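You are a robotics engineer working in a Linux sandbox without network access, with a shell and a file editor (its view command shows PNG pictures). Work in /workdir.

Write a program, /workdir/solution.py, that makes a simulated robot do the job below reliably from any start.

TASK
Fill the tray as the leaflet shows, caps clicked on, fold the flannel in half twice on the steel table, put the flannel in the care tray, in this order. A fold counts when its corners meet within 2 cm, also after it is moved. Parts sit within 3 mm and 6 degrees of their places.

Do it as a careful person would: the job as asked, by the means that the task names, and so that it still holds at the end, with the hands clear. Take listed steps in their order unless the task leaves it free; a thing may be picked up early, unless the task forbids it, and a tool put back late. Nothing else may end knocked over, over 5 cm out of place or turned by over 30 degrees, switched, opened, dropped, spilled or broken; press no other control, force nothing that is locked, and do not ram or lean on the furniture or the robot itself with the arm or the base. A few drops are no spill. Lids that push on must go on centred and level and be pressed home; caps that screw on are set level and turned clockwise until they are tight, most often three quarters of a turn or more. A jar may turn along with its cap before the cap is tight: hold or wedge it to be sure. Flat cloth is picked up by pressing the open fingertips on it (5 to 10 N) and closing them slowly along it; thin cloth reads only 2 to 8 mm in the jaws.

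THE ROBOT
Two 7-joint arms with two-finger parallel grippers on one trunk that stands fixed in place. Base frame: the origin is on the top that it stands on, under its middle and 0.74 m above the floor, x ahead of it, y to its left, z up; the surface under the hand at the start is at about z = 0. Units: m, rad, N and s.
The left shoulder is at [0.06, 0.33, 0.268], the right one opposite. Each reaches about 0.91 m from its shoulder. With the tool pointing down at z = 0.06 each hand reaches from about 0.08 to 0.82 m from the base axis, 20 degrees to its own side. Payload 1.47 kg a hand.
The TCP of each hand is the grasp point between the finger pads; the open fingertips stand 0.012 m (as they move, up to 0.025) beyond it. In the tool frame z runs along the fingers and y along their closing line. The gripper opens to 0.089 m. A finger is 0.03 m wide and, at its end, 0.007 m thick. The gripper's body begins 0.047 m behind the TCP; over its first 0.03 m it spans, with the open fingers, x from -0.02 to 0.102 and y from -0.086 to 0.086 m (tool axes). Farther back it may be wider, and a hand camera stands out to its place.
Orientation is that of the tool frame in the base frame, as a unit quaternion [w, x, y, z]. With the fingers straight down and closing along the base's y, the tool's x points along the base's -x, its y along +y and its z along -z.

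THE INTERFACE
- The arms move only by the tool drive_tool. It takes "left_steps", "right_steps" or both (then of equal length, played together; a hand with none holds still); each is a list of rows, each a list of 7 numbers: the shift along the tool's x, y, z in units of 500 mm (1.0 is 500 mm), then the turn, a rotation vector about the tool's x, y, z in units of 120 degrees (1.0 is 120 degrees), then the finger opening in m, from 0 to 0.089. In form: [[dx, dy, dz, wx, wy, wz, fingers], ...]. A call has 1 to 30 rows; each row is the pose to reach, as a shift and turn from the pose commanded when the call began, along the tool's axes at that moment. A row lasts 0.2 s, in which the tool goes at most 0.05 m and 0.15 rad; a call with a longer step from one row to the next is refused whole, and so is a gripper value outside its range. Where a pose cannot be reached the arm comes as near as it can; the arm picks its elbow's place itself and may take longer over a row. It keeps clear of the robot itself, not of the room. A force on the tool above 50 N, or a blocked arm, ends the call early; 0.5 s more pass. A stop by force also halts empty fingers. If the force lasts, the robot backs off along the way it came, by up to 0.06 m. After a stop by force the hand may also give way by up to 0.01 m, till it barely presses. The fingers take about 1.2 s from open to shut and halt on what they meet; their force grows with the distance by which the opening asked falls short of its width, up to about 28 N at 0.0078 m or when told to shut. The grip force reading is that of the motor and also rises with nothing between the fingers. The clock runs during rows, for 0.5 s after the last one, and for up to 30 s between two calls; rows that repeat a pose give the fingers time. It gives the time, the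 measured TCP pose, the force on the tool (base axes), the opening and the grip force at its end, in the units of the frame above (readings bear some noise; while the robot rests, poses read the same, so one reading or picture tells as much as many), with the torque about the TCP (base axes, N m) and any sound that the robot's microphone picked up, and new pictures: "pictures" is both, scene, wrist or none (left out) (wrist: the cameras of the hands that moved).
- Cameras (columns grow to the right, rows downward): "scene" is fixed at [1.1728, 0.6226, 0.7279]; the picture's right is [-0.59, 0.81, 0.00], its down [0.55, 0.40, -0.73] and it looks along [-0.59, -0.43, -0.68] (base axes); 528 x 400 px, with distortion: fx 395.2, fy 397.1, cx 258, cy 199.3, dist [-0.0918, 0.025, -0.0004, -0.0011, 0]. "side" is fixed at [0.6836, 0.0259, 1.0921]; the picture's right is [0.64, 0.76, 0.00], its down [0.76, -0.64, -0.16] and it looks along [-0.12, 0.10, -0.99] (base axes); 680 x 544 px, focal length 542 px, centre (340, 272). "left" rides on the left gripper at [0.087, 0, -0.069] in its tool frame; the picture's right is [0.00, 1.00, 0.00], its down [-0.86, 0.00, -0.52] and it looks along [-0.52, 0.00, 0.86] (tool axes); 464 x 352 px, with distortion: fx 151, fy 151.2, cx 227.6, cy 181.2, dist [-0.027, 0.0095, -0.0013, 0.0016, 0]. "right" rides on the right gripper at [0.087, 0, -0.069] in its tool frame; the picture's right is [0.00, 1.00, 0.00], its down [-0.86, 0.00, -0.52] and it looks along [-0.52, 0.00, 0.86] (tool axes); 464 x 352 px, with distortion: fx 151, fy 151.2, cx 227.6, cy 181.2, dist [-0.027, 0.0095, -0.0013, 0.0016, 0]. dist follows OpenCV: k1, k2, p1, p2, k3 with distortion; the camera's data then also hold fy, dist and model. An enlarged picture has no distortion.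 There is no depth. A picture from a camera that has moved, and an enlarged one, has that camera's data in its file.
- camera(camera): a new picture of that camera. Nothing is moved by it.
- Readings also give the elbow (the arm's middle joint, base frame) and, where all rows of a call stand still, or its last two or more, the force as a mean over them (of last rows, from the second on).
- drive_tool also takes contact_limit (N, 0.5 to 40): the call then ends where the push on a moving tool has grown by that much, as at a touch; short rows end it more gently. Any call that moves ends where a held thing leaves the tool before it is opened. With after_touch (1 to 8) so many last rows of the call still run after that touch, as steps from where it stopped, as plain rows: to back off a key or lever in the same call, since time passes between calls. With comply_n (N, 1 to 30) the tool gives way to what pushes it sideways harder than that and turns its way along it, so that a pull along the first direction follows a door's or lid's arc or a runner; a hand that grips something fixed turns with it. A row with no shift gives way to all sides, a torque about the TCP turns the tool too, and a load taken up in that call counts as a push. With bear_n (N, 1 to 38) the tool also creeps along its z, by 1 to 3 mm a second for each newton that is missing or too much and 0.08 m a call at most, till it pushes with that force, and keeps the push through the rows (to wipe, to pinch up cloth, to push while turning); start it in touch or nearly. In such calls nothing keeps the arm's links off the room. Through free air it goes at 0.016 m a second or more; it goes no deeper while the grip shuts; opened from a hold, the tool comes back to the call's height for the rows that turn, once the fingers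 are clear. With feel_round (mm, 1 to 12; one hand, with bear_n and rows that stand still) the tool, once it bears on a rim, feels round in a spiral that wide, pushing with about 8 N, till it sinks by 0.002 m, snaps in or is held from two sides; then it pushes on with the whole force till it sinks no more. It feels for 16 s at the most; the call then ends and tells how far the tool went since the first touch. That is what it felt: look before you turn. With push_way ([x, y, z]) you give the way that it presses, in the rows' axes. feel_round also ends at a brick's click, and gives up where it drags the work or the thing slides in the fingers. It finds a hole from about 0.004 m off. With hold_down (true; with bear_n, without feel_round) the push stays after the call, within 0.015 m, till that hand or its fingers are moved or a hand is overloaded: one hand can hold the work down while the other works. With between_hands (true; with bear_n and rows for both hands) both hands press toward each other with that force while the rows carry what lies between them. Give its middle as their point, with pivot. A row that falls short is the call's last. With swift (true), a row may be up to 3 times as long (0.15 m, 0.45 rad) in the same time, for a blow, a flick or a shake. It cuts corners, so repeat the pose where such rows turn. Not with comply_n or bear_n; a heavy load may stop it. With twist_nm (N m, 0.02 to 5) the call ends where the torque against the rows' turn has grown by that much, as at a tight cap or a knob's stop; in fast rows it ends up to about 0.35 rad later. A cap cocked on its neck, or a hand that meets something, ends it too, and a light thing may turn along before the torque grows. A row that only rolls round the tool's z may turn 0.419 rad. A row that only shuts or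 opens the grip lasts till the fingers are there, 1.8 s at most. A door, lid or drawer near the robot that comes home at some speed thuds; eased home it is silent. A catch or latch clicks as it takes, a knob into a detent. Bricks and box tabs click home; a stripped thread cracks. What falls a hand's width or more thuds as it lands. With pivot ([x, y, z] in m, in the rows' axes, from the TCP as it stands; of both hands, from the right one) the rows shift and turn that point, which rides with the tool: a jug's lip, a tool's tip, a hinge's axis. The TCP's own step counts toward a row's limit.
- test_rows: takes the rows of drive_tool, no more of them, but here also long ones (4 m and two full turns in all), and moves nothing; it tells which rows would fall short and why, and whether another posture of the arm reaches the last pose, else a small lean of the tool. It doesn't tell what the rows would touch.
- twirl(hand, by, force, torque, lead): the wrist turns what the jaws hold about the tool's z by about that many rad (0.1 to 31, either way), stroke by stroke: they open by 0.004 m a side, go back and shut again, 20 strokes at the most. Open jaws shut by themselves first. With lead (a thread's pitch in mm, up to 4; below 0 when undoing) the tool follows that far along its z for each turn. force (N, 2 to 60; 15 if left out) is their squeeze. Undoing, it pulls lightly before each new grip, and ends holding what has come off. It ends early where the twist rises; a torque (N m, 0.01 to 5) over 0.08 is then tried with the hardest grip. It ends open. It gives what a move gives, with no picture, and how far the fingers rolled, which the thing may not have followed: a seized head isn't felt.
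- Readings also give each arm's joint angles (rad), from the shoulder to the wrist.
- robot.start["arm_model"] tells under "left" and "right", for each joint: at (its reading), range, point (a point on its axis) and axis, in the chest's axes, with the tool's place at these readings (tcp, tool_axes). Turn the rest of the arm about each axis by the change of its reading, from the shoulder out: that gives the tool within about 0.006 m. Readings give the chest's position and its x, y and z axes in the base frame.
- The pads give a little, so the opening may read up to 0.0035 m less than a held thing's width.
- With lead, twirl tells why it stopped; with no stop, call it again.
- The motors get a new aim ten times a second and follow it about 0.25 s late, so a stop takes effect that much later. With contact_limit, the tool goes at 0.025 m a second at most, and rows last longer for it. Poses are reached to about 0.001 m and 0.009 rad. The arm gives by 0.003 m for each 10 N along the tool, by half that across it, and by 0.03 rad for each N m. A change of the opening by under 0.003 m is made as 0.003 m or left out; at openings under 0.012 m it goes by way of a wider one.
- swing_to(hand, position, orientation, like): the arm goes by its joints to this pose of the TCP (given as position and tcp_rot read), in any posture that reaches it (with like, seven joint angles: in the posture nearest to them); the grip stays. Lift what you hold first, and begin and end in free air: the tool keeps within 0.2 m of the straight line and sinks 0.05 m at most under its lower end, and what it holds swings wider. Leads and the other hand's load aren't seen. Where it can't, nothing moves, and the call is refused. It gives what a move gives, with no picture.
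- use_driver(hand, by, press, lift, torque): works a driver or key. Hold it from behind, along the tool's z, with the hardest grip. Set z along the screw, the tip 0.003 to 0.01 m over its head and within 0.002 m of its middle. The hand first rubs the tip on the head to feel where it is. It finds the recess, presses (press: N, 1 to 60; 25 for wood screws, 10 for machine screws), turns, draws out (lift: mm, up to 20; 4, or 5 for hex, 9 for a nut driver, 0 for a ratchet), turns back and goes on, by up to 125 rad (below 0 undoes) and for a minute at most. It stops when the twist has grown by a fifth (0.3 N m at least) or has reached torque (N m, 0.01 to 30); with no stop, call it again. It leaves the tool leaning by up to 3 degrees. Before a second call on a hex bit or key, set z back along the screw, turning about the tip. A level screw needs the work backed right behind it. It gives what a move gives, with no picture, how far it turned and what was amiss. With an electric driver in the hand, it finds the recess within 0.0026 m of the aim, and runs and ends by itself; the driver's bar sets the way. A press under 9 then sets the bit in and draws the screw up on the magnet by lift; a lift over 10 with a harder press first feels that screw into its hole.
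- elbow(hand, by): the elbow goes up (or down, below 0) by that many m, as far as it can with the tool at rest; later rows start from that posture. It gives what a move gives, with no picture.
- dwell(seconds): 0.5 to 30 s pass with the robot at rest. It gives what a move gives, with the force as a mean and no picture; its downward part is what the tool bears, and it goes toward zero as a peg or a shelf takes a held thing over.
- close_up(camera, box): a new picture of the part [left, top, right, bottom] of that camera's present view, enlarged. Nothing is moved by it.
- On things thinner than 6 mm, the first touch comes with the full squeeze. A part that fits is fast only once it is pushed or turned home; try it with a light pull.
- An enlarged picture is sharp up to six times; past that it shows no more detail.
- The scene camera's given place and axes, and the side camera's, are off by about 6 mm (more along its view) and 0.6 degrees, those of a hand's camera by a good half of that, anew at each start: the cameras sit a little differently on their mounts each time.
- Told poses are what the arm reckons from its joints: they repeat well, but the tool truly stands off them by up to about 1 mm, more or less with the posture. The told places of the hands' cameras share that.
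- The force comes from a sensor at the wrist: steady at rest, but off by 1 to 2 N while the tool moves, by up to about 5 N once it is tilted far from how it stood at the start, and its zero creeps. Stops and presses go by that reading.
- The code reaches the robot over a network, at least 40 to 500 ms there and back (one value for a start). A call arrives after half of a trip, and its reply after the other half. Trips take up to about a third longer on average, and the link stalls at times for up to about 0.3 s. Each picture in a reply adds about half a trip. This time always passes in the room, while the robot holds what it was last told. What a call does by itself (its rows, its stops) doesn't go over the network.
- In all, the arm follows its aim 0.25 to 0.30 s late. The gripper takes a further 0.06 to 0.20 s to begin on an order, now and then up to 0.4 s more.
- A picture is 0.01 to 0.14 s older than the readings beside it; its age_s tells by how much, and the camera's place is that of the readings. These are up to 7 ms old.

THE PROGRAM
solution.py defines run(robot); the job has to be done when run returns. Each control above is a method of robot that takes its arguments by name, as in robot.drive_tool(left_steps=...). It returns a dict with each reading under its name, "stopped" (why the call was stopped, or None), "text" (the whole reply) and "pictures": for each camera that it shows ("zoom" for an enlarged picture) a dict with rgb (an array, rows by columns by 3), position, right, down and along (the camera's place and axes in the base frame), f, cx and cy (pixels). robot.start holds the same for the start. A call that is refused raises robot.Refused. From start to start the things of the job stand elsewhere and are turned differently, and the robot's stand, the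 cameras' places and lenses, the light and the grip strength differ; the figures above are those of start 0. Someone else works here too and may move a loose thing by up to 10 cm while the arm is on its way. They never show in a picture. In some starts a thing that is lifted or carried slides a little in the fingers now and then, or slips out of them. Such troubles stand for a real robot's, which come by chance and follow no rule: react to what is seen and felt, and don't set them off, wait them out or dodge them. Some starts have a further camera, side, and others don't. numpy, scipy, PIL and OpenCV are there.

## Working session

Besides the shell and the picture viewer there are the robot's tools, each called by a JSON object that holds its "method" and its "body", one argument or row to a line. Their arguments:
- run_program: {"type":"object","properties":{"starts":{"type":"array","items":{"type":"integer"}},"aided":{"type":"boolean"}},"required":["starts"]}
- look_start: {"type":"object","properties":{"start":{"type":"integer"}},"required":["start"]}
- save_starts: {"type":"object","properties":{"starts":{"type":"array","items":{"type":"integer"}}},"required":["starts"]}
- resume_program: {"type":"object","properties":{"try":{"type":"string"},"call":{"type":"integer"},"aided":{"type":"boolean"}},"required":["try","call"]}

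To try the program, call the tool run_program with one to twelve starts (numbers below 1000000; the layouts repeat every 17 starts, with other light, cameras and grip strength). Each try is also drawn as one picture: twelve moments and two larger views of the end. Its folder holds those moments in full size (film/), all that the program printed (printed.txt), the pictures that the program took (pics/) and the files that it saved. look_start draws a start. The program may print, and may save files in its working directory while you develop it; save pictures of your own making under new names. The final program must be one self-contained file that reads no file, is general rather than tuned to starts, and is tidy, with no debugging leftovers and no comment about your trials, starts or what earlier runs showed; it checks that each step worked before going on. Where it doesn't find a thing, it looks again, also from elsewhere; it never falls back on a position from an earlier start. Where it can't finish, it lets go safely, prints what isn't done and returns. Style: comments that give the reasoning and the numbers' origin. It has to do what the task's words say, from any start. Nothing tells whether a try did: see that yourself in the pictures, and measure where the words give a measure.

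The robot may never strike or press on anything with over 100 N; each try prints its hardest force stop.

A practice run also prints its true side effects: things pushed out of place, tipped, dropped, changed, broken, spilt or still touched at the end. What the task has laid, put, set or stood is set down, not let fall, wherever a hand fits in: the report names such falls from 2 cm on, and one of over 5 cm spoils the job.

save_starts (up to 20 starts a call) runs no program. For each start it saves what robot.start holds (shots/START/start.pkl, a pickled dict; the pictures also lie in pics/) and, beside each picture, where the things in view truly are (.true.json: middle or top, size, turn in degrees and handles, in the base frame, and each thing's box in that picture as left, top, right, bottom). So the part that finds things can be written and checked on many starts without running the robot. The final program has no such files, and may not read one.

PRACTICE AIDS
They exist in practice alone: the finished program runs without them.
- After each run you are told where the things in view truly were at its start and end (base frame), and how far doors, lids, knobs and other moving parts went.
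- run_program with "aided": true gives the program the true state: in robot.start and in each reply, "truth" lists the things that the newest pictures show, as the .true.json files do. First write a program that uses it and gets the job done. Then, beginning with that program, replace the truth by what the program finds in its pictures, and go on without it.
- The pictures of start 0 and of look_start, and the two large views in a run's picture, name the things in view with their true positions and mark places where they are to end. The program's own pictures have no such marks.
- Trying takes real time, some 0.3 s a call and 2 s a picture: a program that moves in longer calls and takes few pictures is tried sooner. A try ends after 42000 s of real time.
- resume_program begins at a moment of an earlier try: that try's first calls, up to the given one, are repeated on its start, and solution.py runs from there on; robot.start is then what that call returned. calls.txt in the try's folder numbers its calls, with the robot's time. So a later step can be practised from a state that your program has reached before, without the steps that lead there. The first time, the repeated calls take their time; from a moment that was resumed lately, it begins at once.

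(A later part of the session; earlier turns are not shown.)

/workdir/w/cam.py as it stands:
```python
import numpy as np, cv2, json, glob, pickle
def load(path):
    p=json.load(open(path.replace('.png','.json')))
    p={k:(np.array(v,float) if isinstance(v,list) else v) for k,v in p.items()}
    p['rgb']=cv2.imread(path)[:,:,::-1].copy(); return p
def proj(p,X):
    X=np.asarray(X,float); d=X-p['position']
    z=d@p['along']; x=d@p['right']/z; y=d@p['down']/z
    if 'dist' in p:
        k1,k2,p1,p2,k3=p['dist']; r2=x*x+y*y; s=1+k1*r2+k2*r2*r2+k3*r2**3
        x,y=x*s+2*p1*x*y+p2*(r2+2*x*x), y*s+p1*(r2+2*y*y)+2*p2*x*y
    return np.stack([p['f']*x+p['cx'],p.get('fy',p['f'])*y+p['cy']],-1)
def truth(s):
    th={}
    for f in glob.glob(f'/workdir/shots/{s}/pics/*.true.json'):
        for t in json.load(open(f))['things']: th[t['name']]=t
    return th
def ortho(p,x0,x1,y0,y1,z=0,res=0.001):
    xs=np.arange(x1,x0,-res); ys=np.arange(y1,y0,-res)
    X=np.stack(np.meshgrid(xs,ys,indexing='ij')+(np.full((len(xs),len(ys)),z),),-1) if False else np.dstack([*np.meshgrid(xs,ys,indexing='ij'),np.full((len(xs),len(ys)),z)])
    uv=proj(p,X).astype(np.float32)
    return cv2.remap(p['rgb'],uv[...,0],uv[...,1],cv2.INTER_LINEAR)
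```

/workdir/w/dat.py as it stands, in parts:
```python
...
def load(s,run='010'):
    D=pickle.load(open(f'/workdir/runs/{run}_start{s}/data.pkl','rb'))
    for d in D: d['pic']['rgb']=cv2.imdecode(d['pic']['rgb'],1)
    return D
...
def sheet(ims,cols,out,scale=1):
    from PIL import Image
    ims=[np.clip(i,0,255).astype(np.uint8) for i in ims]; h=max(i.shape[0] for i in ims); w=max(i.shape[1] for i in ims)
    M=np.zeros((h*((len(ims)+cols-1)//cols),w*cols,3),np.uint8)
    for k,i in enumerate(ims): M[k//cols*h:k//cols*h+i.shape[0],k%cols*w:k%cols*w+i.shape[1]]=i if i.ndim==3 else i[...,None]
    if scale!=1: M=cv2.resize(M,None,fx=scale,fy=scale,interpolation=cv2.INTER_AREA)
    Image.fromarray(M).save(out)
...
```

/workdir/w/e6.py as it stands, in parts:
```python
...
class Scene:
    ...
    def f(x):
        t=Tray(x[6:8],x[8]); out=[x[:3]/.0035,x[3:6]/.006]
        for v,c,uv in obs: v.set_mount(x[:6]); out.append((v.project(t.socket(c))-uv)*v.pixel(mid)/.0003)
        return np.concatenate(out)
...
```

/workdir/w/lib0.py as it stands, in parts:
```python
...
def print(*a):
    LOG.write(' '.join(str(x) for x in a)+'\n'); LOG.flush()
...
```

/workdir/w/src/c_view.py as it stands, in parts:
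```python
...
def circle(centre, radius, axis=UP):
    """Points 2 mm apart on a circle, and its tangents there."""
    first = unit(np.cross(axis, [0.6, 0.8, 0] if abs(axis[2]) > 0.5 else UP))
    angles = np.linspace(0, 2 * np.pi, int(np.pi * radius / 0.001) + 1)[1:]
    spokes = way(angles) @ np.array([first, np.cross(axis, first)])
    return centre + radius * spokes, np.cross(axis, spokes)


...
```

```bash
cd /workdir; cat w/lib0.py w/keys.py w/cl1.py w/e5.py; ls runs runs/008_start* | head -80
```

```text
import numpy as np, cv2, time
from scipy.spatial.transform import Rotation as Rot
np.set_printoptions(precision=4,suppress=True,linewidth=160)
SH={'left':np.array([.06,.33]),'right':np.array([.06,-.33])}
D=np.diag([1.,-1,-1])
rad=np.radians
def Rof(yaw,pitch=0,roll=0):
    return Rot.from_euler('z',yaw).as_matrix()@D@Rot.from_euler('YX',[pitch,roll]).as_matrix()
def wrap(a): return (a+np.pi)%(2*np.pi)-np.pi
class Bot:
    def __init__(s,robot):
        s.r=robot; s.last=dict(robot.start); s.w={h:min(.089,robot.start[h+'_width']) for h in SH}; s.truth={}
        s.note(robot.start)
    def note(s,r):
        s.last.update({k:v for k,v in r.items() if k!='pictures'})
        for t in r.get('truth') or []: s.truth[t['name']]=t
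        return r
    def p(s,h): return np.array(s.last[h+'_position'],float)
    def R(s,h):
        q=s.last[h+'_tcp_rot']; return Rot.from_quat([*q[1:],q[0]]).as_matrix()
    def F(s,h): return np.array(s.last[h+'_force'],float)
    def az(s,h,p): d=np.asarray(p)[:2]-SH[h]; return np.arctan2(d[1],d[0])
    def yaw(s,h):
        R=s.R(h); y=np.arctan2(R[0,1],-R[1,1])
        g=s.az(h,s.p(h))+(1 if h=='left' else -1)*s.last[h+'_joint angles'][6]
        return g+wrap(y-g)
    def state(s,h):
        y=s.yaw(h); e=Rot.from_matrix(Rof(y).T@s.R(h)).as_euler('YXZ')
        return np.array([*s.p(h),y,e[0],e[1],s.w[h]])
    def go(s,paths,step=.045,turn=.14,hold=0,**kw):
        """paths: hand -> list of [x,y,z,yaw,pitch,roll,w] (nan/None keeps)"""
        cur={h:s.state(h) for h in paths}; seq={h:[] for h in paths}
        for k in range(len(next(iter(paths.values())))):
            tg={}
            for h in paths:
                t=np.array([np.nan if v is None else v for v in paths[h][k]],float); tg[h]=np.where(np.isnan(t),cur[h],t)
            n=max(1,*[int(np.ceil(max(np.linalg.norm((tg[h]-cur[h])[:3])/step,np.abs((tg[h]-cur[h])[3:6]).sum()/turn))) for h in paths])
            for h in paths:
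                seq[h]+=[cur[h]+(tg[h]-cur[h])*(i+1)/n for i in range(n)]; cur[h]=tg[h]
        for h in paths: seq[h]+=[cur[h]]*hold
        N=len(next(iter(seq.values()))); i=0; pics=kw.pop('pictures',None)
        while i<N:
            j=min(N,i+30)
            for h in paths:
                y0=s.yaw(h)
                while abs(seq[h][j-1][3]-y0)>2.9: j-=1
            args={}
            for h in paths:
                p0,R0=s.p(h),s.R(h)
                args[h+'_steps']=[[*(R0.T@(q[:3]-p0)/.5).tolist(),*(Rot.from_matrix(R0.T@Rof(*q[3:6])).as_rotvec()/rad(120)).tolist(),float(np.clip(q[6],0,.089))] for q in seq[h][i:j]]
                s.w[h]=seq[h][j-1][6]
            if j==N and pics: args['pictures']=pics
            r=s.note(s.r.drive_tool(**args,**kw)); i=j
            if r['stopped']: print('STOP',r['stopped']); break
        return r
    def to(s,h,x=None,y=None,z=None,yaw=None,pitch=None,roll=None,w=None,**kw):
        return s.go({h:[[x,y,z,yaw,pitch,roll,w]]},**kw)
    def grip(s,h,w,**kw):
        s.w[h]=w; return s.note(s.r.drive_tool(**{h+'_steps':[[0,0,0,0,0,0,w]]},**kw))
    def cam(s,c): return s.note(s.r.camera(camera=c))['pictures'][c]
    def zoom(s,c,box): return s.note(s.r.close_up(camera=c,box=[int(v) for v in box]))['pictures']['zoom']
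    def say(s,h,tag=''):
        print(tag,h,'t',s.last['t'],'p',s.p(h),'ypr',np.degrees(s.state(h)[3:6]).round(1),'F',s.F(h),'w',s.last[h+'_width'],s.last[h+'_grip_force'])
    def cloth(s,tag=''):
        f=s.truth.get('flannel'); print(tag,f['own_corners'],f['lies_open'],f['top_z'],{k:v for k,v in f.items() if k not in('name','centre','corners','own_corners','lies_open','top_z','box')})
    def campose(s,h):
        R=s.R(h); c=dict(s.r.start['pictures'][h]); R0=Rot.from_quat(np.roll(s.r.start[h+'_tcp_rot'],-1)).as_matrix()
        c['position']=s.p(h)+R@np.array([.087,0,-.069]); c['right']=R[:,1]; c['down']=R@np.array([-.8557,0,-.5174]); c['along']=R@np.array([-.5174,0,.8557])
        return c
    def look(s,h,X,r):
        c=s.campose(h) if h in SH else s.r.start['pictures'][h]; H,W=c['rgb'].shape[:2]
        uv=proj(c,X); d=(np.asarray(X)-c['position'])@c['along']; k=max(c['f']*r/d,H/12); kx=k*W/H
        return s.zoom(h,[max(0,uv[0]-kx),max(0,uv[1]-k),min(W,uv[0]+kx),min(H,uv[1]+k)])
def proj(p,X):
    X=np.asarray(X,float); d=X-p['position']
    z=d@p['along']; x=d@p['right']/z; y=d@p['down']/z
    if 'dist' in p:
        k1,k2,p1,p2,k3=p['dist']; r2=x*x+y*y; s=1+k1*r2+k2*r2*r2+k3*r2**3
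        x,y=x*s+2*p1*x*y+p2*(r2+2*x*x), y*s+p1*(r2+2*y*y)+2*p2*x*y
    return np.stack([p['f']*x+p['cx'],p.get('fy',p['f'])*y+p['cy']],-1)
def e2(a): return np.array([np.cos(a),np.sin(a)])
def campose_to(C,yaw,pitch,w=None):
    return [*(np.array(C)-Rof(yaw,pitch)@np.array([.087,0,-.069])),yaw,pitch,0,w]
def UV(u,v): return u*e2(rad(45))+v*e2(rad(135))
LOG=open('log.txt','w')
def print(*a):
    LOG.write(' '.join(str(x) for x in a)+'\n'); LOG.flush()
def toUV(p): p=np.asarray(p)[...,:2]; return np.stack([p@e2(rad(45)),p@e2(rad(135))],-1)
def fk(m,q):
    R=np.eye(3); t=np.array([0,0,.268]); P=[];A=[]
    for p,a,d in zip(np.array(m['point']),np.array(m['axis']),np.asarray(q)-m['at']):
        P.append(R@p+t); A.append(R@a); Q=Rot.from_rotvec(a/np.linalg.norm(a)*d).as_matrix(); t=t+R@(p-Q@p); R=R@Q
    return R@m['tcp']+t, R@np.array(m['tool_axes']).T, np.array(P), np.array(A)
def ik(m,h,p,yaw,pitch,roll,j3):
    from scipy.optimize import least_squares
    sg=1 if h=='right' else -1; az=np.arctan2(p[1]-SH[h][1],p[0]-SH[h][0]); Rg=Rof(yaw,pitch,roll)
    def f(q):
        x,R,_,_=fk(m,q); return [*(x-p),*(.3*Rot.from_matrix(R.T@Rg).as_rotvec()),.1*(q[2]-j3)]
    r=least_squares(f,[sg*az,.3,j3,1.8,0,1.2,-sg*(yaw-az)]); return r.x,np.abs(r.fun).max()
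def quat(R): return np.roll(Rot.from_matrix(R).as_quat(),1).tolist()
KEYS={0: [0.3508, 0.302, 0.4586, -0.0616], 1: [0.438, 0.468, 0.4627, 0.0104], 2: [0.4226, 0.3989, 0.4621, 0.0252], 3: [0.4123, 0.4532, 0.4626, -0.0096], 4: [0.4383, 0.3677, 0.4622, -0.0215], 5: [0.2493, 0.683, 0.3908, -0.0373], 6: [0.3478, 0.3058, 0.3826, -0.0823], 7: [0.3705, 0.3818, 0.3871, 0.0625], 8: [0.2418, 0.687, 0.4621, 0.0015], 9: [0.4017, 0.4993, 0.389, 0.0479], 10: [0.3975, 0.3452, 0.4617, -0.0319], 11: [0.23, 0.6923, 0.4628, 0.0129], 12: [0.4607, 0.3944, 0.4624, 0.016], 13: [0.5017, 0.4167, 0.4606, -0.0459], 14: [0.3666, 0.2825, 0.3853, -0.0702], 15: [0.4604, 0.4468, 0.3904, 0.0307], 16: [0.4681, 0.4495, 0.3869, -0.0598]}
def layout(robot):
    v=np.array(list(robot.start['left_position'][:2])+list(robot.start['right_position'][:2])); return min(KEYS,key=lambda k:np.abs(v-KEYS[k]).sum())
import pickle
N=None; DATA=[]; SHOTS=[]
un=lambda x:x/np.linalg.norm(x)
U=e2(rad(45)); V=e2(rad(135))
def nearyaw(b,h,P,yaw,mod=2*np.pi,off=0):
    az=b.az(h,P)+off; return az+(yaw-az+mod/2)%mod-mod/2
def swivel(m,q):
    x,R,P,A=fk(m,q); s=np.array([.06,.33,.268]); a=P[4]-s; a/=np.linalg.norm(a); e=P[3]-s; e-=a*(e@a)
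    up=np.array([0,0,1.])-a*a[2]; up/=np.linalg.norm(up); return round(np.degrees(np.arctan2(e@np.cross(up,a),e@up)))
def sw(b): return swivel(b.r.start['arm_model']['left'],b.last['left_joint angles'])
PARK=[*UV(.02,-.5),.25,rad(0),0,0,.06]
def prep(b):
    m=b.r.start['arm_model']['left']
    b.go({'left':[[N,N,.37,N,N,N,.06],[.58,.30,.33,rad(-45),0,0,N],[.66,.33,.25,rad(-45),0,0,N]],'right':[[N,N,.3,N,N,N,N],PARK,PARK]})
    q,e=ik(m,'left',b.p('left'),rad(-45),0,0,-.9)
    try: b.note(b.r.swing_to(hand='left',position=b.p('left').tolist(),orientation=quat(Rof(rad(-45))),like=q.tolist()))
    except b.r.Refused as e: print('refused',e)
    print('swivel',sw(b)); b.cam('left'); I=np.array(b.truth['care tray inside']['top']); k=0
    for n,t in list(b.truth.items()):
        if n.endswith('cap') and toUV(t['centre'])[0]<.44:
            P=t['centre'][:2]; y=b.az('left',P); Q=I[:2]+UV(.085,-.07+.036*k); k+=1
            b.go({'left':[[*P,.13,y,0,0,.06],[*P,.028,y,0,0,.06]]}); b.grip('left',0)
            b.go({'left':[[*P,.13,y,0,0,0],[*Q,.13,rad(-45),0,0,0],[*Q,.034,N,0,0,0]]}); b.grip('left',.06); b.to('left',z=.14)
    print('prep done',b.last['t'],sw(b))
def OC(b): return np.array(b.truth['flannel']['own_corners'])
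def save(p,tag): cv2.imwrite(f'v_{len(SHOTS):02d}_{tag}.png',p['rgb'][:,:,::-1]); SHOTS.append(tag)
def rep(b,tag):
    oc=OC(b); print(tag,'t',round(b.last['t']),'uvz',(1000*np.c_[toUV(oc),oc[:,2]]).round().astype(int).tolist(),b.truth['flannel']['lies_open'],b.truth['flannel']['top_z'],'w',b.last['left_width'],b.last['right_width'],'sw',sw(b))
def shot(b,tag,C,r=.2):
    save(b.look('scene',np.array(C,float),r),tag); rep(b,tag)
def wshot(b,h,tag,r=.05):
    p=b.look(h,b.p(h)+b.R(h)@[0,0,.025],r); save(p,tag); keep(b,tag,p,h); return p
def keep(b,tag,p,h):
    DATA.append(dict(tag=tag,pic=p,h=h,p=b.p(h),R=b.R(h),truth=b.truth['flannel'])); pickle.dump(DATA,open('data.pkl','wb'))
def top(b,tag,C,H=.33,r=.22):
    "left camera over C, right hand parked"
    y=nearyaw(b,'left',C,rad(-45))
    b.go({'left':[[N,N,max(.13,b.p('left')[2]),N,N,N,N],campose_to([*C[:2],H],y,rad(15),.089)],'right':[[N,N,max(.13,b.p('right')[2]),N,N,N,N],PARK]})
    p=b.look('left',[*C[:2],0],r); save(p,tag); keep(b,tag,p,'left'); rep(b,tag); return p
def teal(p):
    L=np.log(cv2.GaussianBlur(p['rgb'].astype(np.float32),(0,0),.8)+8); return L[...,1]-.65*L[...,0]-.35*L[...,2]
def bisector(p,c,r=.04):
    g=np.dstack(np.meshgrid(np.arange(-r,r,.001),np.arange(-r,r,.001))); X=np.dstack([g+c[:2],np.full(g.shape[:2],c[2])]); uv=proj(p,X).astype(np.float32)
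    m=(cv2.remap(teal(p),uv[...,0],uv[...,1],1)>.3)&(np.linalg.norm(g,axis=2)<r); d=g[m].mean(0); return np.arctan2(d[1],d[0])
def pinch(b,hs,w0,f=7,pin=None):
    "pin: hand -> base direction toward the finger that stays still"
    b.note(b.r.drive_tool(**{h+'_steps':[[0,0,0,0,0,0,w0]]*3 for h in hs},bear_n=f)); t=b.last['t']; z=[b.p(h)[2].round(4) for h in hs]
    ws=list(np.linspace(w0,0,int(w0/.004)+1)[1:]); rows={}
    for h in hs:
        d=b.R(h).T@[*pin[h],0] if pin else np.zeros(3)
        rows[h+'_steps']=[[*(d*(w0-w)/2/.5).tolist(),0,0,0,float(w)] for w in ws+[0]]; b.w[h]=0
    r=b.note(b.r.drive_tool(**rows,bear_n=f))
    print('pinch',r['stopped'],'dt',round(b.last['t']-t,1),'z0',z,[(h,b.last[h+'_width'],(1000*toUV(b.p(h))).round(),b.p(h)[2].round(4),b.F(h)[2]) for h in hs])
def site(b):
    T=b.truth['steel table']; vmin=toUV(T['top'])[1]-.345; tr=b.truth['care tray']; a=rad(tr['yaw'])
    um=min(toUV(np.array(tr['centre'][:2])+i*.125*e2(a)+j*.1375*e2(a+np.pi/2))[0] for i in(-1,1) for j in(-1,1))
    return min(um-.175,.24),vmin+.185
def release(b,hs,w=.05):
    b.go({h:[[N,N,N,N,N,N,w]] for h in hs},hold=1)
def flatten(b,i,j,p):
    oc=OC(b)
    if toUV(oc[i])[0]<toUV(oc[j])[0]: i,j=j,i
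    st={}; pin={}; fin={}
    for h,k,a1 in (('left',i,rad(180)),('right',j,rad(90))):
        a=bisector(p,oc[k]); P=oc[k][:2]+.015*e2(a); pin[h]=e2(a)
        da=wrap(a1-a); y=nearyaw(b,h,P,a+np.pi/2+da/2,np.pi)-da/2; fin[h]=y+da
        st[h]=[[*P,.15,y,0,0,.06],[*P,oc[k][2]+.033,y,0,0,.06]]; print(h,k,'bis',np.degrees([a,y,y+da]).round())
    b.go(st); pinch(b,SH,.06); wshot(b,'left','pinchL'); wshot(b,'right','pinchR')
    u,v=site(b)
    def go(pts,**kw):
        return b.go({'left':[[*UV(u+hw,v),z,fin['left'],0,0,0] for hw,v,z in pts],'right':[[*UV(u-hw,v),z,fin['right'],0,0,0] for hw,v,z in pts]},**kw)
    b.go({h:[[N,N,.2,N,N,N,N]] for h in SH},step=.035)
    go([(.115,v+.15,.37)],step=.035); shot(b,'hang',[*UV(u,v+.15),.2])
    if min(b.last['left_width'],b.last['right_width'])<.0008: print('lost')
    go([(.16,v+.15,.37)],step=.005,contact_limit=2); hw=np.linalg.norm(b.p('left')-b.p('right'))/2-.003; print('hw',hw,b.F('left'),b.F('right'))
    go([(hw,v+.2,.37)],step=.03); shot(b,'taut',[*UV(u,v+.2),.2])
    go([(hw,v+.17,.32),(hw,v-.07,.08),(hw,v-.135,.04)],step=.035); shot(b,'laid',[*UV(u,v),.02])
    release(b,SH); return top(b,'flat',UV(u,v))
def fold1(b,var):
    oc=OC(b)[:,:2]; o=np.argsort(toUV(oc)[:,1]); A=sorted(oc[o[:2]],key=lambda p:-toUV(p)[0]); B=sorted(oc[o[2:]],key=lambda p:-toUV(p)[0]); C=[*oc.mean(0),.02]
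    st={};pin={};paths={}; w0=.05
    for h,a,c,ao,co in (('left',A[0],B[0],A[1],B[1]),('right',A[1],B[1],A[0],B[0])):
        e=un(ao-a); n=un(c-a); ye=nearyaw(b,h,a,np.arctan2(e[1],e[0])); tilt=0
        if var in 'abc':
            P=a+.018*e+.02*n; y=ye; pin[h]=n; G=P+(0 if var=='a' else .025*n); Q=c+.018*un(co-c)-.045*n-(.025*n if var=='a' else 0)
            if var=='c': tilt=rad(35)*np.sign(Rof(y)[:2,1]@n)
        if var=='d': P=a+.022*e+.016*n; y=nearyaw(b,h,a,np.arctan2(n[1],n[0]),np.pi); pin[h]=e; G=P+.025*e; Q=c+.047*un(co-c)-.025*n
        if var=='f':
            d=un(e+n); w0=.06; P=a+.015*d; y=nearyaw(b,h,a,np.arctan2(d[1],d[0])+np.pi/2,np.pi); pin[h]=d; G=P+.03*d; Q=c+.032*un(co-c)-.032*n
        if var=='e':
            P=(a+c)/2+.018*e; y=ye; G=P
            paths[h]=[[*P,.19,y,0,0,0],[*(P+.06*n),.19,y,0,0,0],[*(P+.04*n),.15,y,0,0,0],[*(P-.08*n),.06,y,0,0,0],[*(P-.12*n),.04,y,0,0,0]]
        else:
            paths[h]=[[*(G+(Q-G)*s),z,y,0,tilt*k,0] for s,z,k in((.08,.07,0),(.42,.135,.5),(.58,.135,.8),(.9,.07,1),(1,.042,1))]
        st[h]=[[*P,.13,y,0,0,w0],[*P,.036,y,0,0,w0]]
    b.go(st); pinch(b,SH,w0,pin=None if var in 'ae' else pin); wshot(b,'right','f1pinch')
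    b.go({h:p[:2] for h,p in paths.items()},step=.025); shot(b,'f1up',C)
    b.go({h:p[2:] for h,p in paths.items()},step=.025); wshot(b,'right','f1down',.07); rep(b,'f1down')
    release(b,SH); top(b,'fold1',OC(b).mean(0))
def fold2(b,var):
    oc=OC(b)[:,:2]; o=np.argsort(toUV(oc)[:,0]); a=oc[o[:2]].mean(0); c=oc[o[2:]].mean(0); n=un(c-a); e=np.array([n[1],-n[0]]); C=[*oc.mean(0),.02]
    e*=np.sign(e@(np.array(b.truth['flannel']['centre'][:2])-a)); h='right'; w0=.06
    y=nearyaw(b,h,a,np.arctan2(e[1],e[0]),np.pi); tilt=rad(35)*np.sign(Rof(y)[:2,1]@n)*(var=='t')
    if var in 'pt':
        P=a+.065*e+.02*n; G=P+.03*n; Q=c+.065*e-.05*n
        pa=[[*(G+(Q-G)*s),z,y,0,tilt*k,0] for s,z,k in((.08,.07,0),(.42,.135,.5),(.58,.135,.8),(.9,.08,1),(1,.052,1))]
    else:
        P=(a+c)/2+.07*e; pa=[[*P,.19,y,0,0,0],[*(P+.06*n),.19,y,0,0,0],[*(P+.04*n),.15,y,0,0,0],[*(P-.08*n),.06,y,0,0,0],[*(P-.12*n),.045,y,0,0,0]]
    b.go({'left':[[.5,.25,.3,N,0,0,N]]}); b.go({h:[[*P,.12,y,0,0,w0],[*P,.045,y,0,0,w0]]}); pinch(b,[h],w0,f=9,pin={h:n} if var in 'pt' else None); wshot(b,h,'f2pinch')
    b.go({h:pa[:2]},step=.025); shot(b,'f2up',C); b.go({h:pa[2:]},step=.025); shot(b,'f2down',C)
    release(b,[h],.06); top(b,'fold2',np.array(b.truth['flannel']['centre']),r=.16); shot(b,'end',b.truth['flannel']['centre'],.13)
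def run(robot):
    b=Bot(robot); k=layout(robot); prep(b)
    var={1:'ap',2:'bp',3:'ct',4:'dm',6:'em',7:'fp',9:'at',10:'bm',11:'cp',12:'dt',15:'ep',16:'ft'}[k]; print('variant',k,var)
    p=top(b,'heap',np.array(b.truth['flannel']['centre']))
    for n in range(2):
        p=flatten(b,2,3,p)
        if b.truth['flannel']['lies_open']>.9: break
    else: return
    fold1(b,var[0]); fold2(b,var[1])
runs:
002_start0
003_start0
004_start7
005_start18
005_start19
005_start22
005_start28
005_start32
005_start34
006_start1
006_start11
006_start12
006_start15
006_start2
006_start3
006_start6
006_start9
007_start1
007_start10
007_start12
007_start15
007_start2
007_start3
007_start6
007_start9
008_start1
008_start10
008_start11
008_start12
008_start15
008_start16
008_start2
008_start3
008_start4
008_start6
008_start7
008_start9
009_start102
009_start103
009_start104
009_start105
009_start106
009_start107
009_start109
009_start111
009_start113
009_start114
009_start115
009_start117
010_start102
010_start103
010_start104
010_start105
010_start106
010_start107
010_start109
010_start111
010_start113
010_start114
010_start115
010_start117

runs/008_start1:
calls.txt
data.pkl
film
film.png
log.txt
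pics
printed.txt
solution.py
v_00_heap.png
v_01_pinchL.png
v_02_pinchR.png
v_03_hang.png
v_04_taut.png
v_05_laid.png
v_06_flat.png
v_07_pinchL.png
```

View /workdir/start0/pics/000_scene.png

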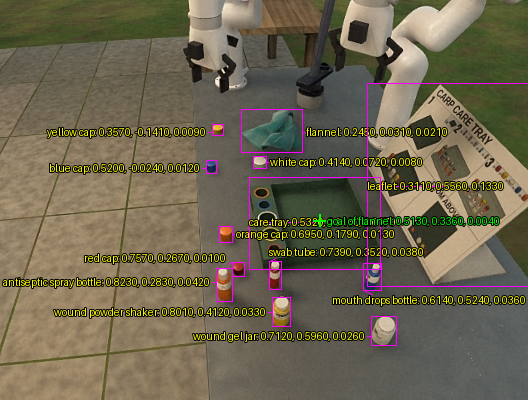

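```bash
cd /workdir; cat > w/h1.py <<'E'
from dat import *
from cam import proj
ims=[]
for s in [1,2,3,4,6,7,9,10,11,12,15,16]:
    D=pickle.load(open(f'/workdir/runs/008_start{s}/data.pkl','rb'))
    d=[d for d in D if d['tag']=='heap'][0]; p=d['pic']; im=p['rgb'].copy()
    oc=np.array(d['truth']['own_corners']); uv=proj(p,oc); c=proj(p,np.array(d['truth']['centre']))
    for k,q in enumerate(uv): cv2.circle(im,tuple(q.astype(int)),3,(255,0,0),1); cv2.putText(im,str(k),tuple(q.astype(int)+4),0,.35,(255,255,0))
    x,y=c.astype(int); im=cv2.copyMakeBorder(im,100,100,100,100,0)[y:y+200,x:x+200]
    im=cv2.resize(im,None,fx=2,fy=2,interpolation=cv2.INTER_CUBIC); cv2.putText(im,str(s),(3,18),0,.6,(255,255,255)); ims.append(im)
    print(s,(oc[:,2]*1000).round(),d['truth']['top_z'],d['truth']['lies_open'],p['rgb'].shape,p['f'])
sheet(ims,4,'/workdir/w/m1.png')
E
cd w; python3 h1.py
```

```text
1 [ 5. 18.  7.  3.] 0.052 0.6 (354, 464, 3) 248.3
2 [ 3.  3. 32.  3.] 0.053 0.38 (354, 464, 3) 250.0
3 [3. 3. 3. 3.] 0.057 0.35 (354, 464, 3) 249.2
4 [ 3.  2. 11. 16.] 0.077 0.24 (354, 464, 3) 250.0
6 [3. 3. 3. 3.] 0.048 0.38 (354, 464, 3) 247.3
7 [ 3.  3.  3. 19.] 0.078 0.24 (354, 464, 3) 250.0
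9 [3. 3. 3. 3.] 0.052 0.36 (354, 464, 3) 250.0
10 [3. 3. 3. 3.] 0.053 0.38 (354, 464, 3) 248.3
11 [ 3.  3. 21.  3.] 0.051 0.38 (354, 464, 3) 247.3
12 [3. 3. 3. 3.] 0.053 0.37 (354, 464, 3) 250.0
15 [3. 3. 3. 3.] 0.048 0.4 (354, 464, 3) 250.9
16 [ 3.  3.  4. 11.] 0.08 0.24 (354, 464, 3) 249.2
```

View /workdir/w/m1.png

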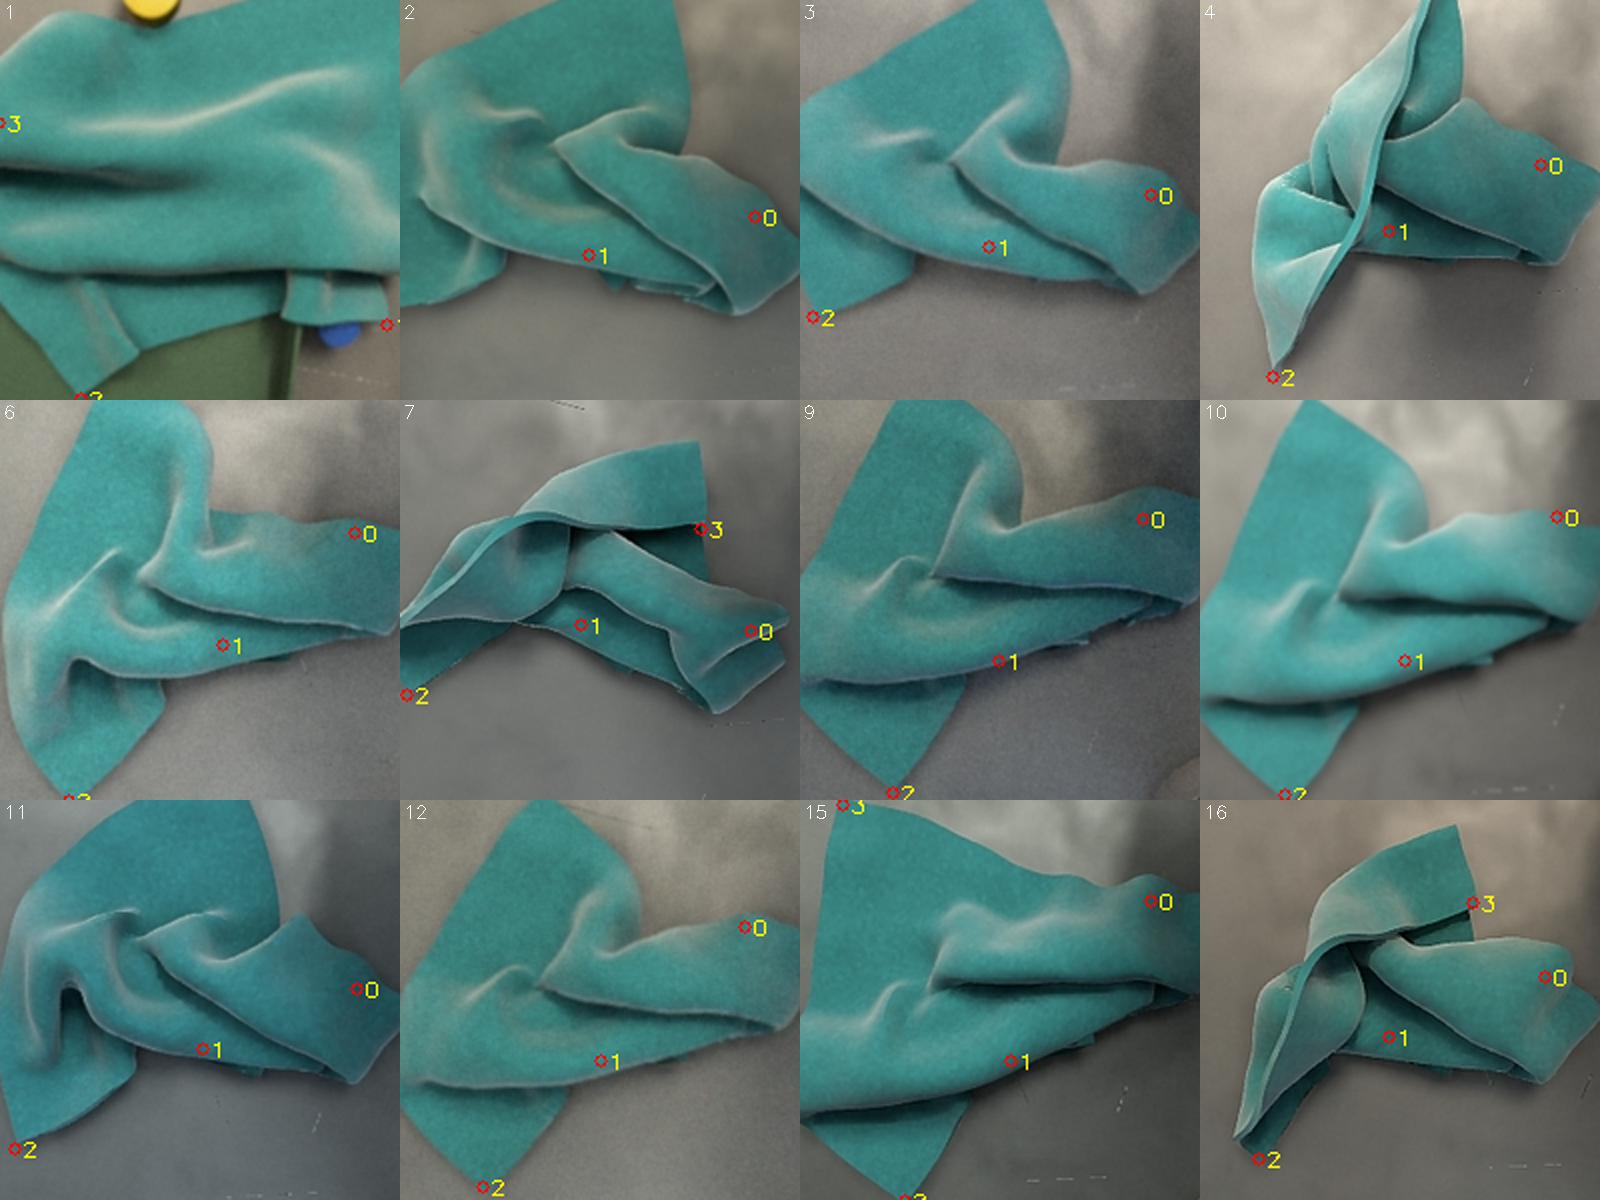

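```bash
cd /workdir; cat > w/h1.py <<'E'
from dat import *
from cam import proj
ims=[]
def rect(p,c,z=.005,r=.19,st=.00125):
    g=np.dstack(np.meshgrid(np.arange(-r,r,st),np.arange(r,-r,-st))); R=np.array([[1,1],[-1,1]])/2**.5
    X=np.dstack([g@R+c[:2],np.full(g.shape[:2],z)]); uv=proj(p,X).astype(np.float32)
    return cv2.remap(p['rgb'],uv[...,0],uv[...,1],1),lambda P:(((P[:2]-c[:2])@R.T*[1,-1]+r)/st).astype(int)
def add(p,t,s):
    oc=np.array(t['own_corners']); im,f=rect(p,np.array(t['centre']))
    for k,q in enumerate(oc): cv2.circle(im,tuple(f(q)),3,(255,0,0),1); cv2.putText(im,f'{k}:{q[2]*1000:.0f}',tuple(f(q)+4),0,.35,(255,255,0))
    cv2.putText(im,str(s),(3,18),0,.6,(255,255,255)); ims.append(im)
for s in [1,2,3,4,6,7,9,10,11,12,15,16]:
    D=pickle.load(open(f'/workdir/runs/008_start{s}/data.pkl','rb'))
    d=[d for d in D if d['tag']=='heap'][0]; add(d['pic'],d['truth'],s)
from cam import truth
for s in (102,103,107,115):
    D=load(s); t=truth(s%17)['flannel']; c=np.array(t['centre'])
    d=min([d for d in D if d['tag'].startswith('whole')],key=lambda d:np.linalg.norm(np.array(d['pic']['position'][:2])-c[:2])); add(d['pic'],t,s%17)
sheet(ims,4,'/workdir/w/m1.png')
E
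cd w; python3 h1.py
```

```text
(no output)
```

View /workdir/w/m1.png

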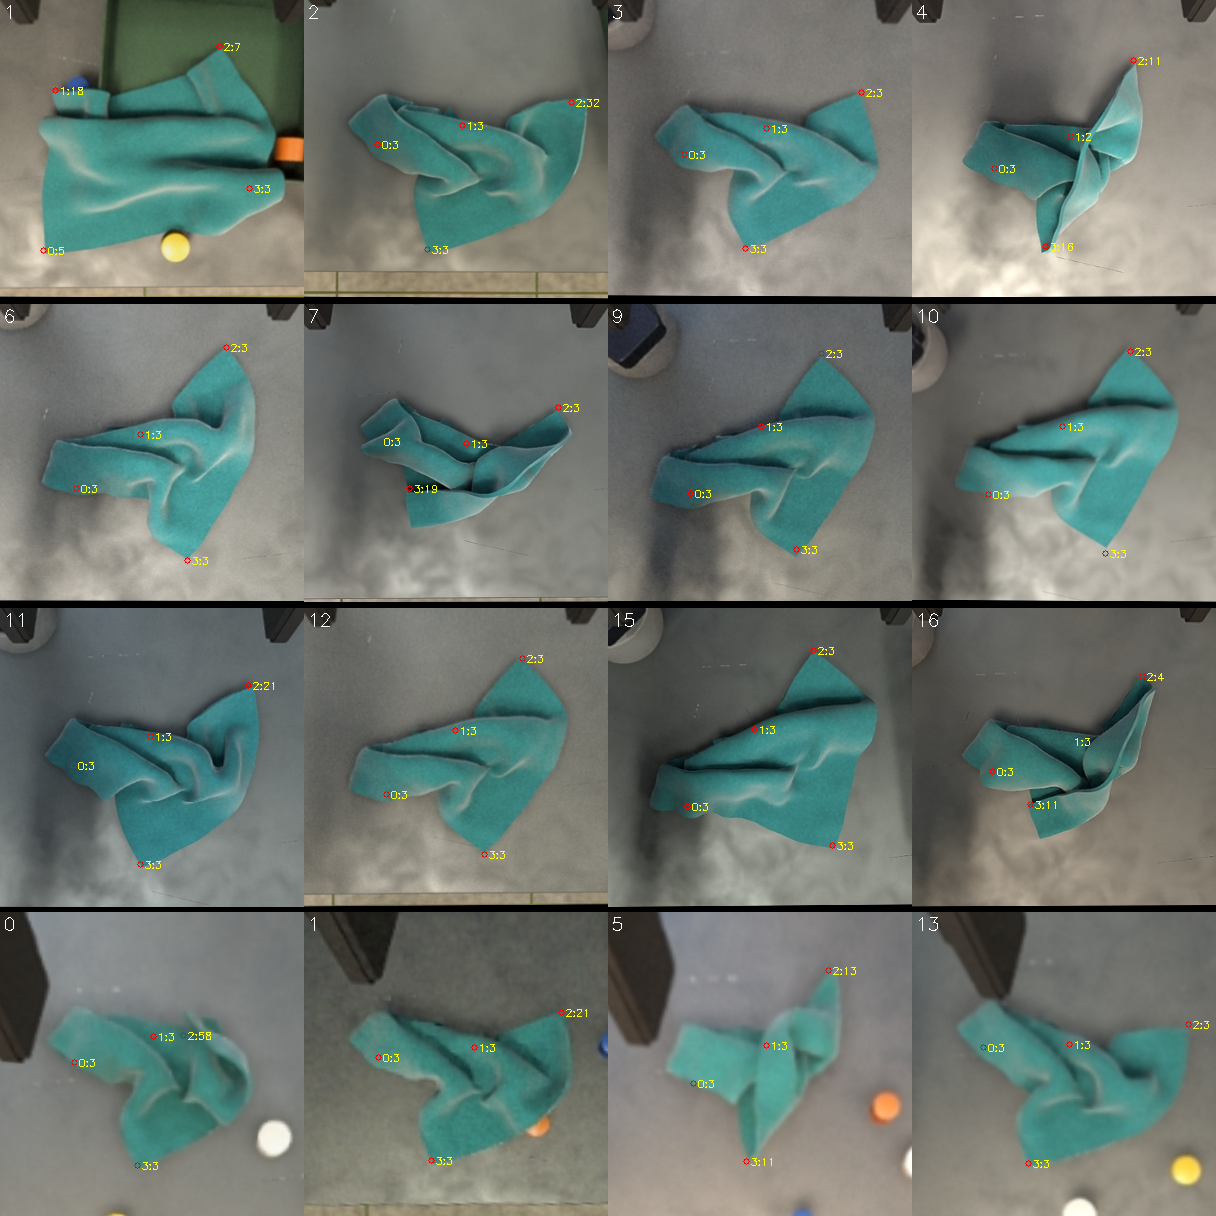

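```bash
cd /workdir; cat > w/h2.py <<'E'
exec(open('h1.py').read().split("for s in [1,2")[0])
for s in [2,3,4,6,7,9,10,11,12,15,16]:
    D=pickle.load(open(f'/workdir/runs/008_start{s}/data.pkl','rb'))
    for d in D:
        if d['tag']=='flat' and (s in(4,7,15,16,2,11)) or d['tag'] in('fold1','fold2') and s in (2,3,9,11,10): add(d['pic'],d['truth'],f"{s} {d['tag']}")
sheet(ims,5,'/workdir/w/m1.png')
E
cd w; python3 h2.py; for s in 2 4 7 16; do echo == $s; cut -c1-200 ../runs/008_start$s/log.txt | sed 's/np.float64//g;s/array//g' | grep -v "^hang\|^taut\|^f1\|^f2\|^laid"; done
```

```text
== 2
swivel -26
prep done 23.6 -16
variant 2 bp
heap t 27 uvz [[76, -269, 3], [181, -246, 3], [318, -218, 32], [137, -402, 3]] 0.38 0.053 w 0.0889 0.0595 sw 9
left 2 bis [-85.   5. -90.]
right 3 bis [101.  11.  -0.]
pinch None dt 11.8 z0 [(0.0564), (0.0271)] [('left', 0.0032, ([ 307., -230.]), (0.0283), (6.8)), ('right', 0.0066, ([ 148., -389.]), (0.0281
STOP stopped in row 4 (left hand): the force on the tool changed by as much as was asked; the commanded pose now lies on the row's line, as far along as the tool got
hw 0.12251199145898373 [-0.9 -1.  -0.2] [ 0.9  0.7 -0.3]
flat t 64 uvz [[1, -88, 5], [298, -80, 3], [308, -373, 6], [19, -378, 3]] 1.0 0.013 w 0.0889 0.0588 sw 17
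pinch None dt 3.3 z0 [(0.0273), (0.0273)] [('left', 0.0119, ([ 289., -330.]), (0.0293), (7.9)), ('right', 0.0105, ([  37., -335.]), (0.0284)
fold1 t 84 uvz [[4, -84, 5], [300, -82, 3], [298, -68, 3], [5, -87, 21]] 0.51 0.021 w 0.0889 0.0584 sw -6
pinch None dt 3.9 z0 [(0.0343)] [('right', 0.0119, ([  59., -147.]), (0.0304), (9.7))]
fold2 t 109 uvz [[298, -76, 20], [303, -81, 3], [300, -66, 3], [313, -77, 14]] 0.27 0.04 w 0.0889 0.0605 sw 16
end t 109 uvz [[298, -76, 20], [303, -81, 3], [300, -66, 3], [313, -77, 14]] 0.27 0.04 w 0.0889 0.0605 sw 16
== 4
swivel -30
prep done 31.7 -24
variant 4 dm
heap t 35 uvz [[40, -298, 3], [134, -257, 2], [213, -162, 11], [103, -395, 16]] 0.24 0.077 w 0.0888 0.0596 sw 7
left 2 bis [nan nan nan]
right 3 bis [130.  40.   0.]
pinch None dt 12.4 z0 [(0.0372), (0.039)] [('left', 0.0, ([ 126., -211.]), (0.0251), (7.2)), ('right', 0.0056, ([ 107., -379.]), (0.0277), n
lost
hw 0.15705466253752184 [-0.4  0.3 -0.4] [-0.1 -0.4 -0.4]
flat t 70 uvz [[133, -154, 24], [102, -180, 3], [40, -185, 10], [113, -441, 21]] 0.4 0.039 w 0.0888 0.0596 sw 25
left 3 bis [ 124. -146.  -90.]
right 2 bis [-148.  122.    0.]
STOP stopped in row 9 (left hand): the force on the tool passed its limit at 84 N (the readings are from after the stop) (hand on the other arm); the commanded pose is now the measured one
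pinch None dt 4.9 z0 [(0.1829), (0.184)] [('left', 0.0, ([ 187., -303.]), (0.1407), (0.2)), ('right', 0.0, ([  15., -362.]), (0.1387), np.fl
lost
hw 0.1574427390067871 [-0.4  0.2 -0.3] [ 0.  -0.8 -0.3]
flat t 100 uvz [[133, -154, 24], [102, -180, 3], [40, -185, 10], [113, -441, 19]] 0.4 0.039 w 0.0888 0.058 sw 31
== 7
swivel -26
prep done 20.9 -23
variant 7 fp
heap t 24 uvz [[64, -233, 3], [173, -236, 3], [288, -191, 3], [101, -292, 19]] 0.24 0.078 w 0.0888 0.0612 sw 5
left 2 bis [-65.  25. -90.]
right 3 bis [ 32. -58.   0.]
pinch None dt 11.7 z0 [(0.0299), (0.0434)] [('left', 0.0076, ([ 284., -208.]), (0.0326), (7.1)), ('right', 0.006, ([ 119., -297.]), (0.0307)
STOP stopped in row 3 (left hand): the force on the tool changed by as much as was asked; the commanded pose now lies on the row's line, as far along as the tool got
hw 0.11445390585246623 [-3.6 -3.1 -0.2] [ 3.5  3.  -0.3]
flat t 58 uvz [[75, -132, 6], [372, -109, 3], [332, -391, 3], [109, -424, 3]] 0.96 0.021 w 0.0888 0.0588 sw 18
pinch None dt 3.8 z0 [(0.0278), (0.0267)] [('left', 0.0076, ([ 302., -362.]), (0.0287), (7.3)), ('right', 0.006, ([ 137., -388.]), (0.0279),
fold1 t 76 uvz [[85, -133, 6], [381, -97, 3], [347, -173, 14], [132, -170, 13]] 0.44 0.032 w 0.0888 0.06 sw 12
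pinch None dt 3.7 z0 [(0.0342)] [('right', 0.0116, ([ 166., -214.]), (0.0312), (9.8))]
fold2 t 98 uvz [[342, -120, 48], [364, -100, 3], [336, -177, 13], [350, -182, 30]] 0.25 0.048 w 0.0888 0.06 sw 23
end t 98 uvz [[342, -120, 48], [364, -100, 3], [336, -177, 13], [350, -182, 30]] 0.25 0.048 w 0.0888 0.06 sw 23
== 16
swivel -27
prep done 60.6 -17
variant 16 ft
heap t 64 uvz [[124, -176, 3], [221, -139, 3], [311, -57, 4], [171, -216, 11]] 0.24 0.08 w 0.0888 0.0588 sw 2
left 2 bis [-63.  27. -90.]
right 3 bis [ 52. -38.   0.]
pinch None dt 6.5 z0 [(0.0303), (0.0378)] [('left', 0.0044, ([308., -75.]), (0.034), (8.1)), ('right', 0.0067, ([ 192., -214.]), (0.0306), n
STOP stopped in row 2 (left hand): the force on the tool changed by as much as was asked; the commanded pose now lies on the row's line, as far along as the tool got
hw 0.10628756791145094 [-4.9 -4.1 -0.1] [ 4.5  4.6 -0.4]
flat t 98 uvz [[106, -214, 3], [303, -207, 3], [379, -379, 3], [117, -334, 9]] 0.81 0.027 w 0.0888 0.0599 sw 15
left 2 bis [-174.  -84.  -90.]
right 3 bis [ 64. -26.   0.]
pinch None dt 5.4 z0 [(0.0256), (0.0332)] [('left', 0.0041, ([ 362., -370.]), (0.0279), (6.2)), ('right', 0.0056, ([ 136., -330.]), (0.0286)
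STOP stopped in row 3 (left hand): the force on the tool changed by as much as was asked; the commanded pose now lies on the row's line, as far along as the tool got
hw 0.11430941991161662 [-2.1 -1.6 -0.1] [ 1.7  2.  -0.7]
flat t 129 uvz [[80, -231, 3], [276, -112, 3], [374, -368, 3], [97, -457, 1]] 0.88 0.031 w 0.0888 0.0603 sw 19
```

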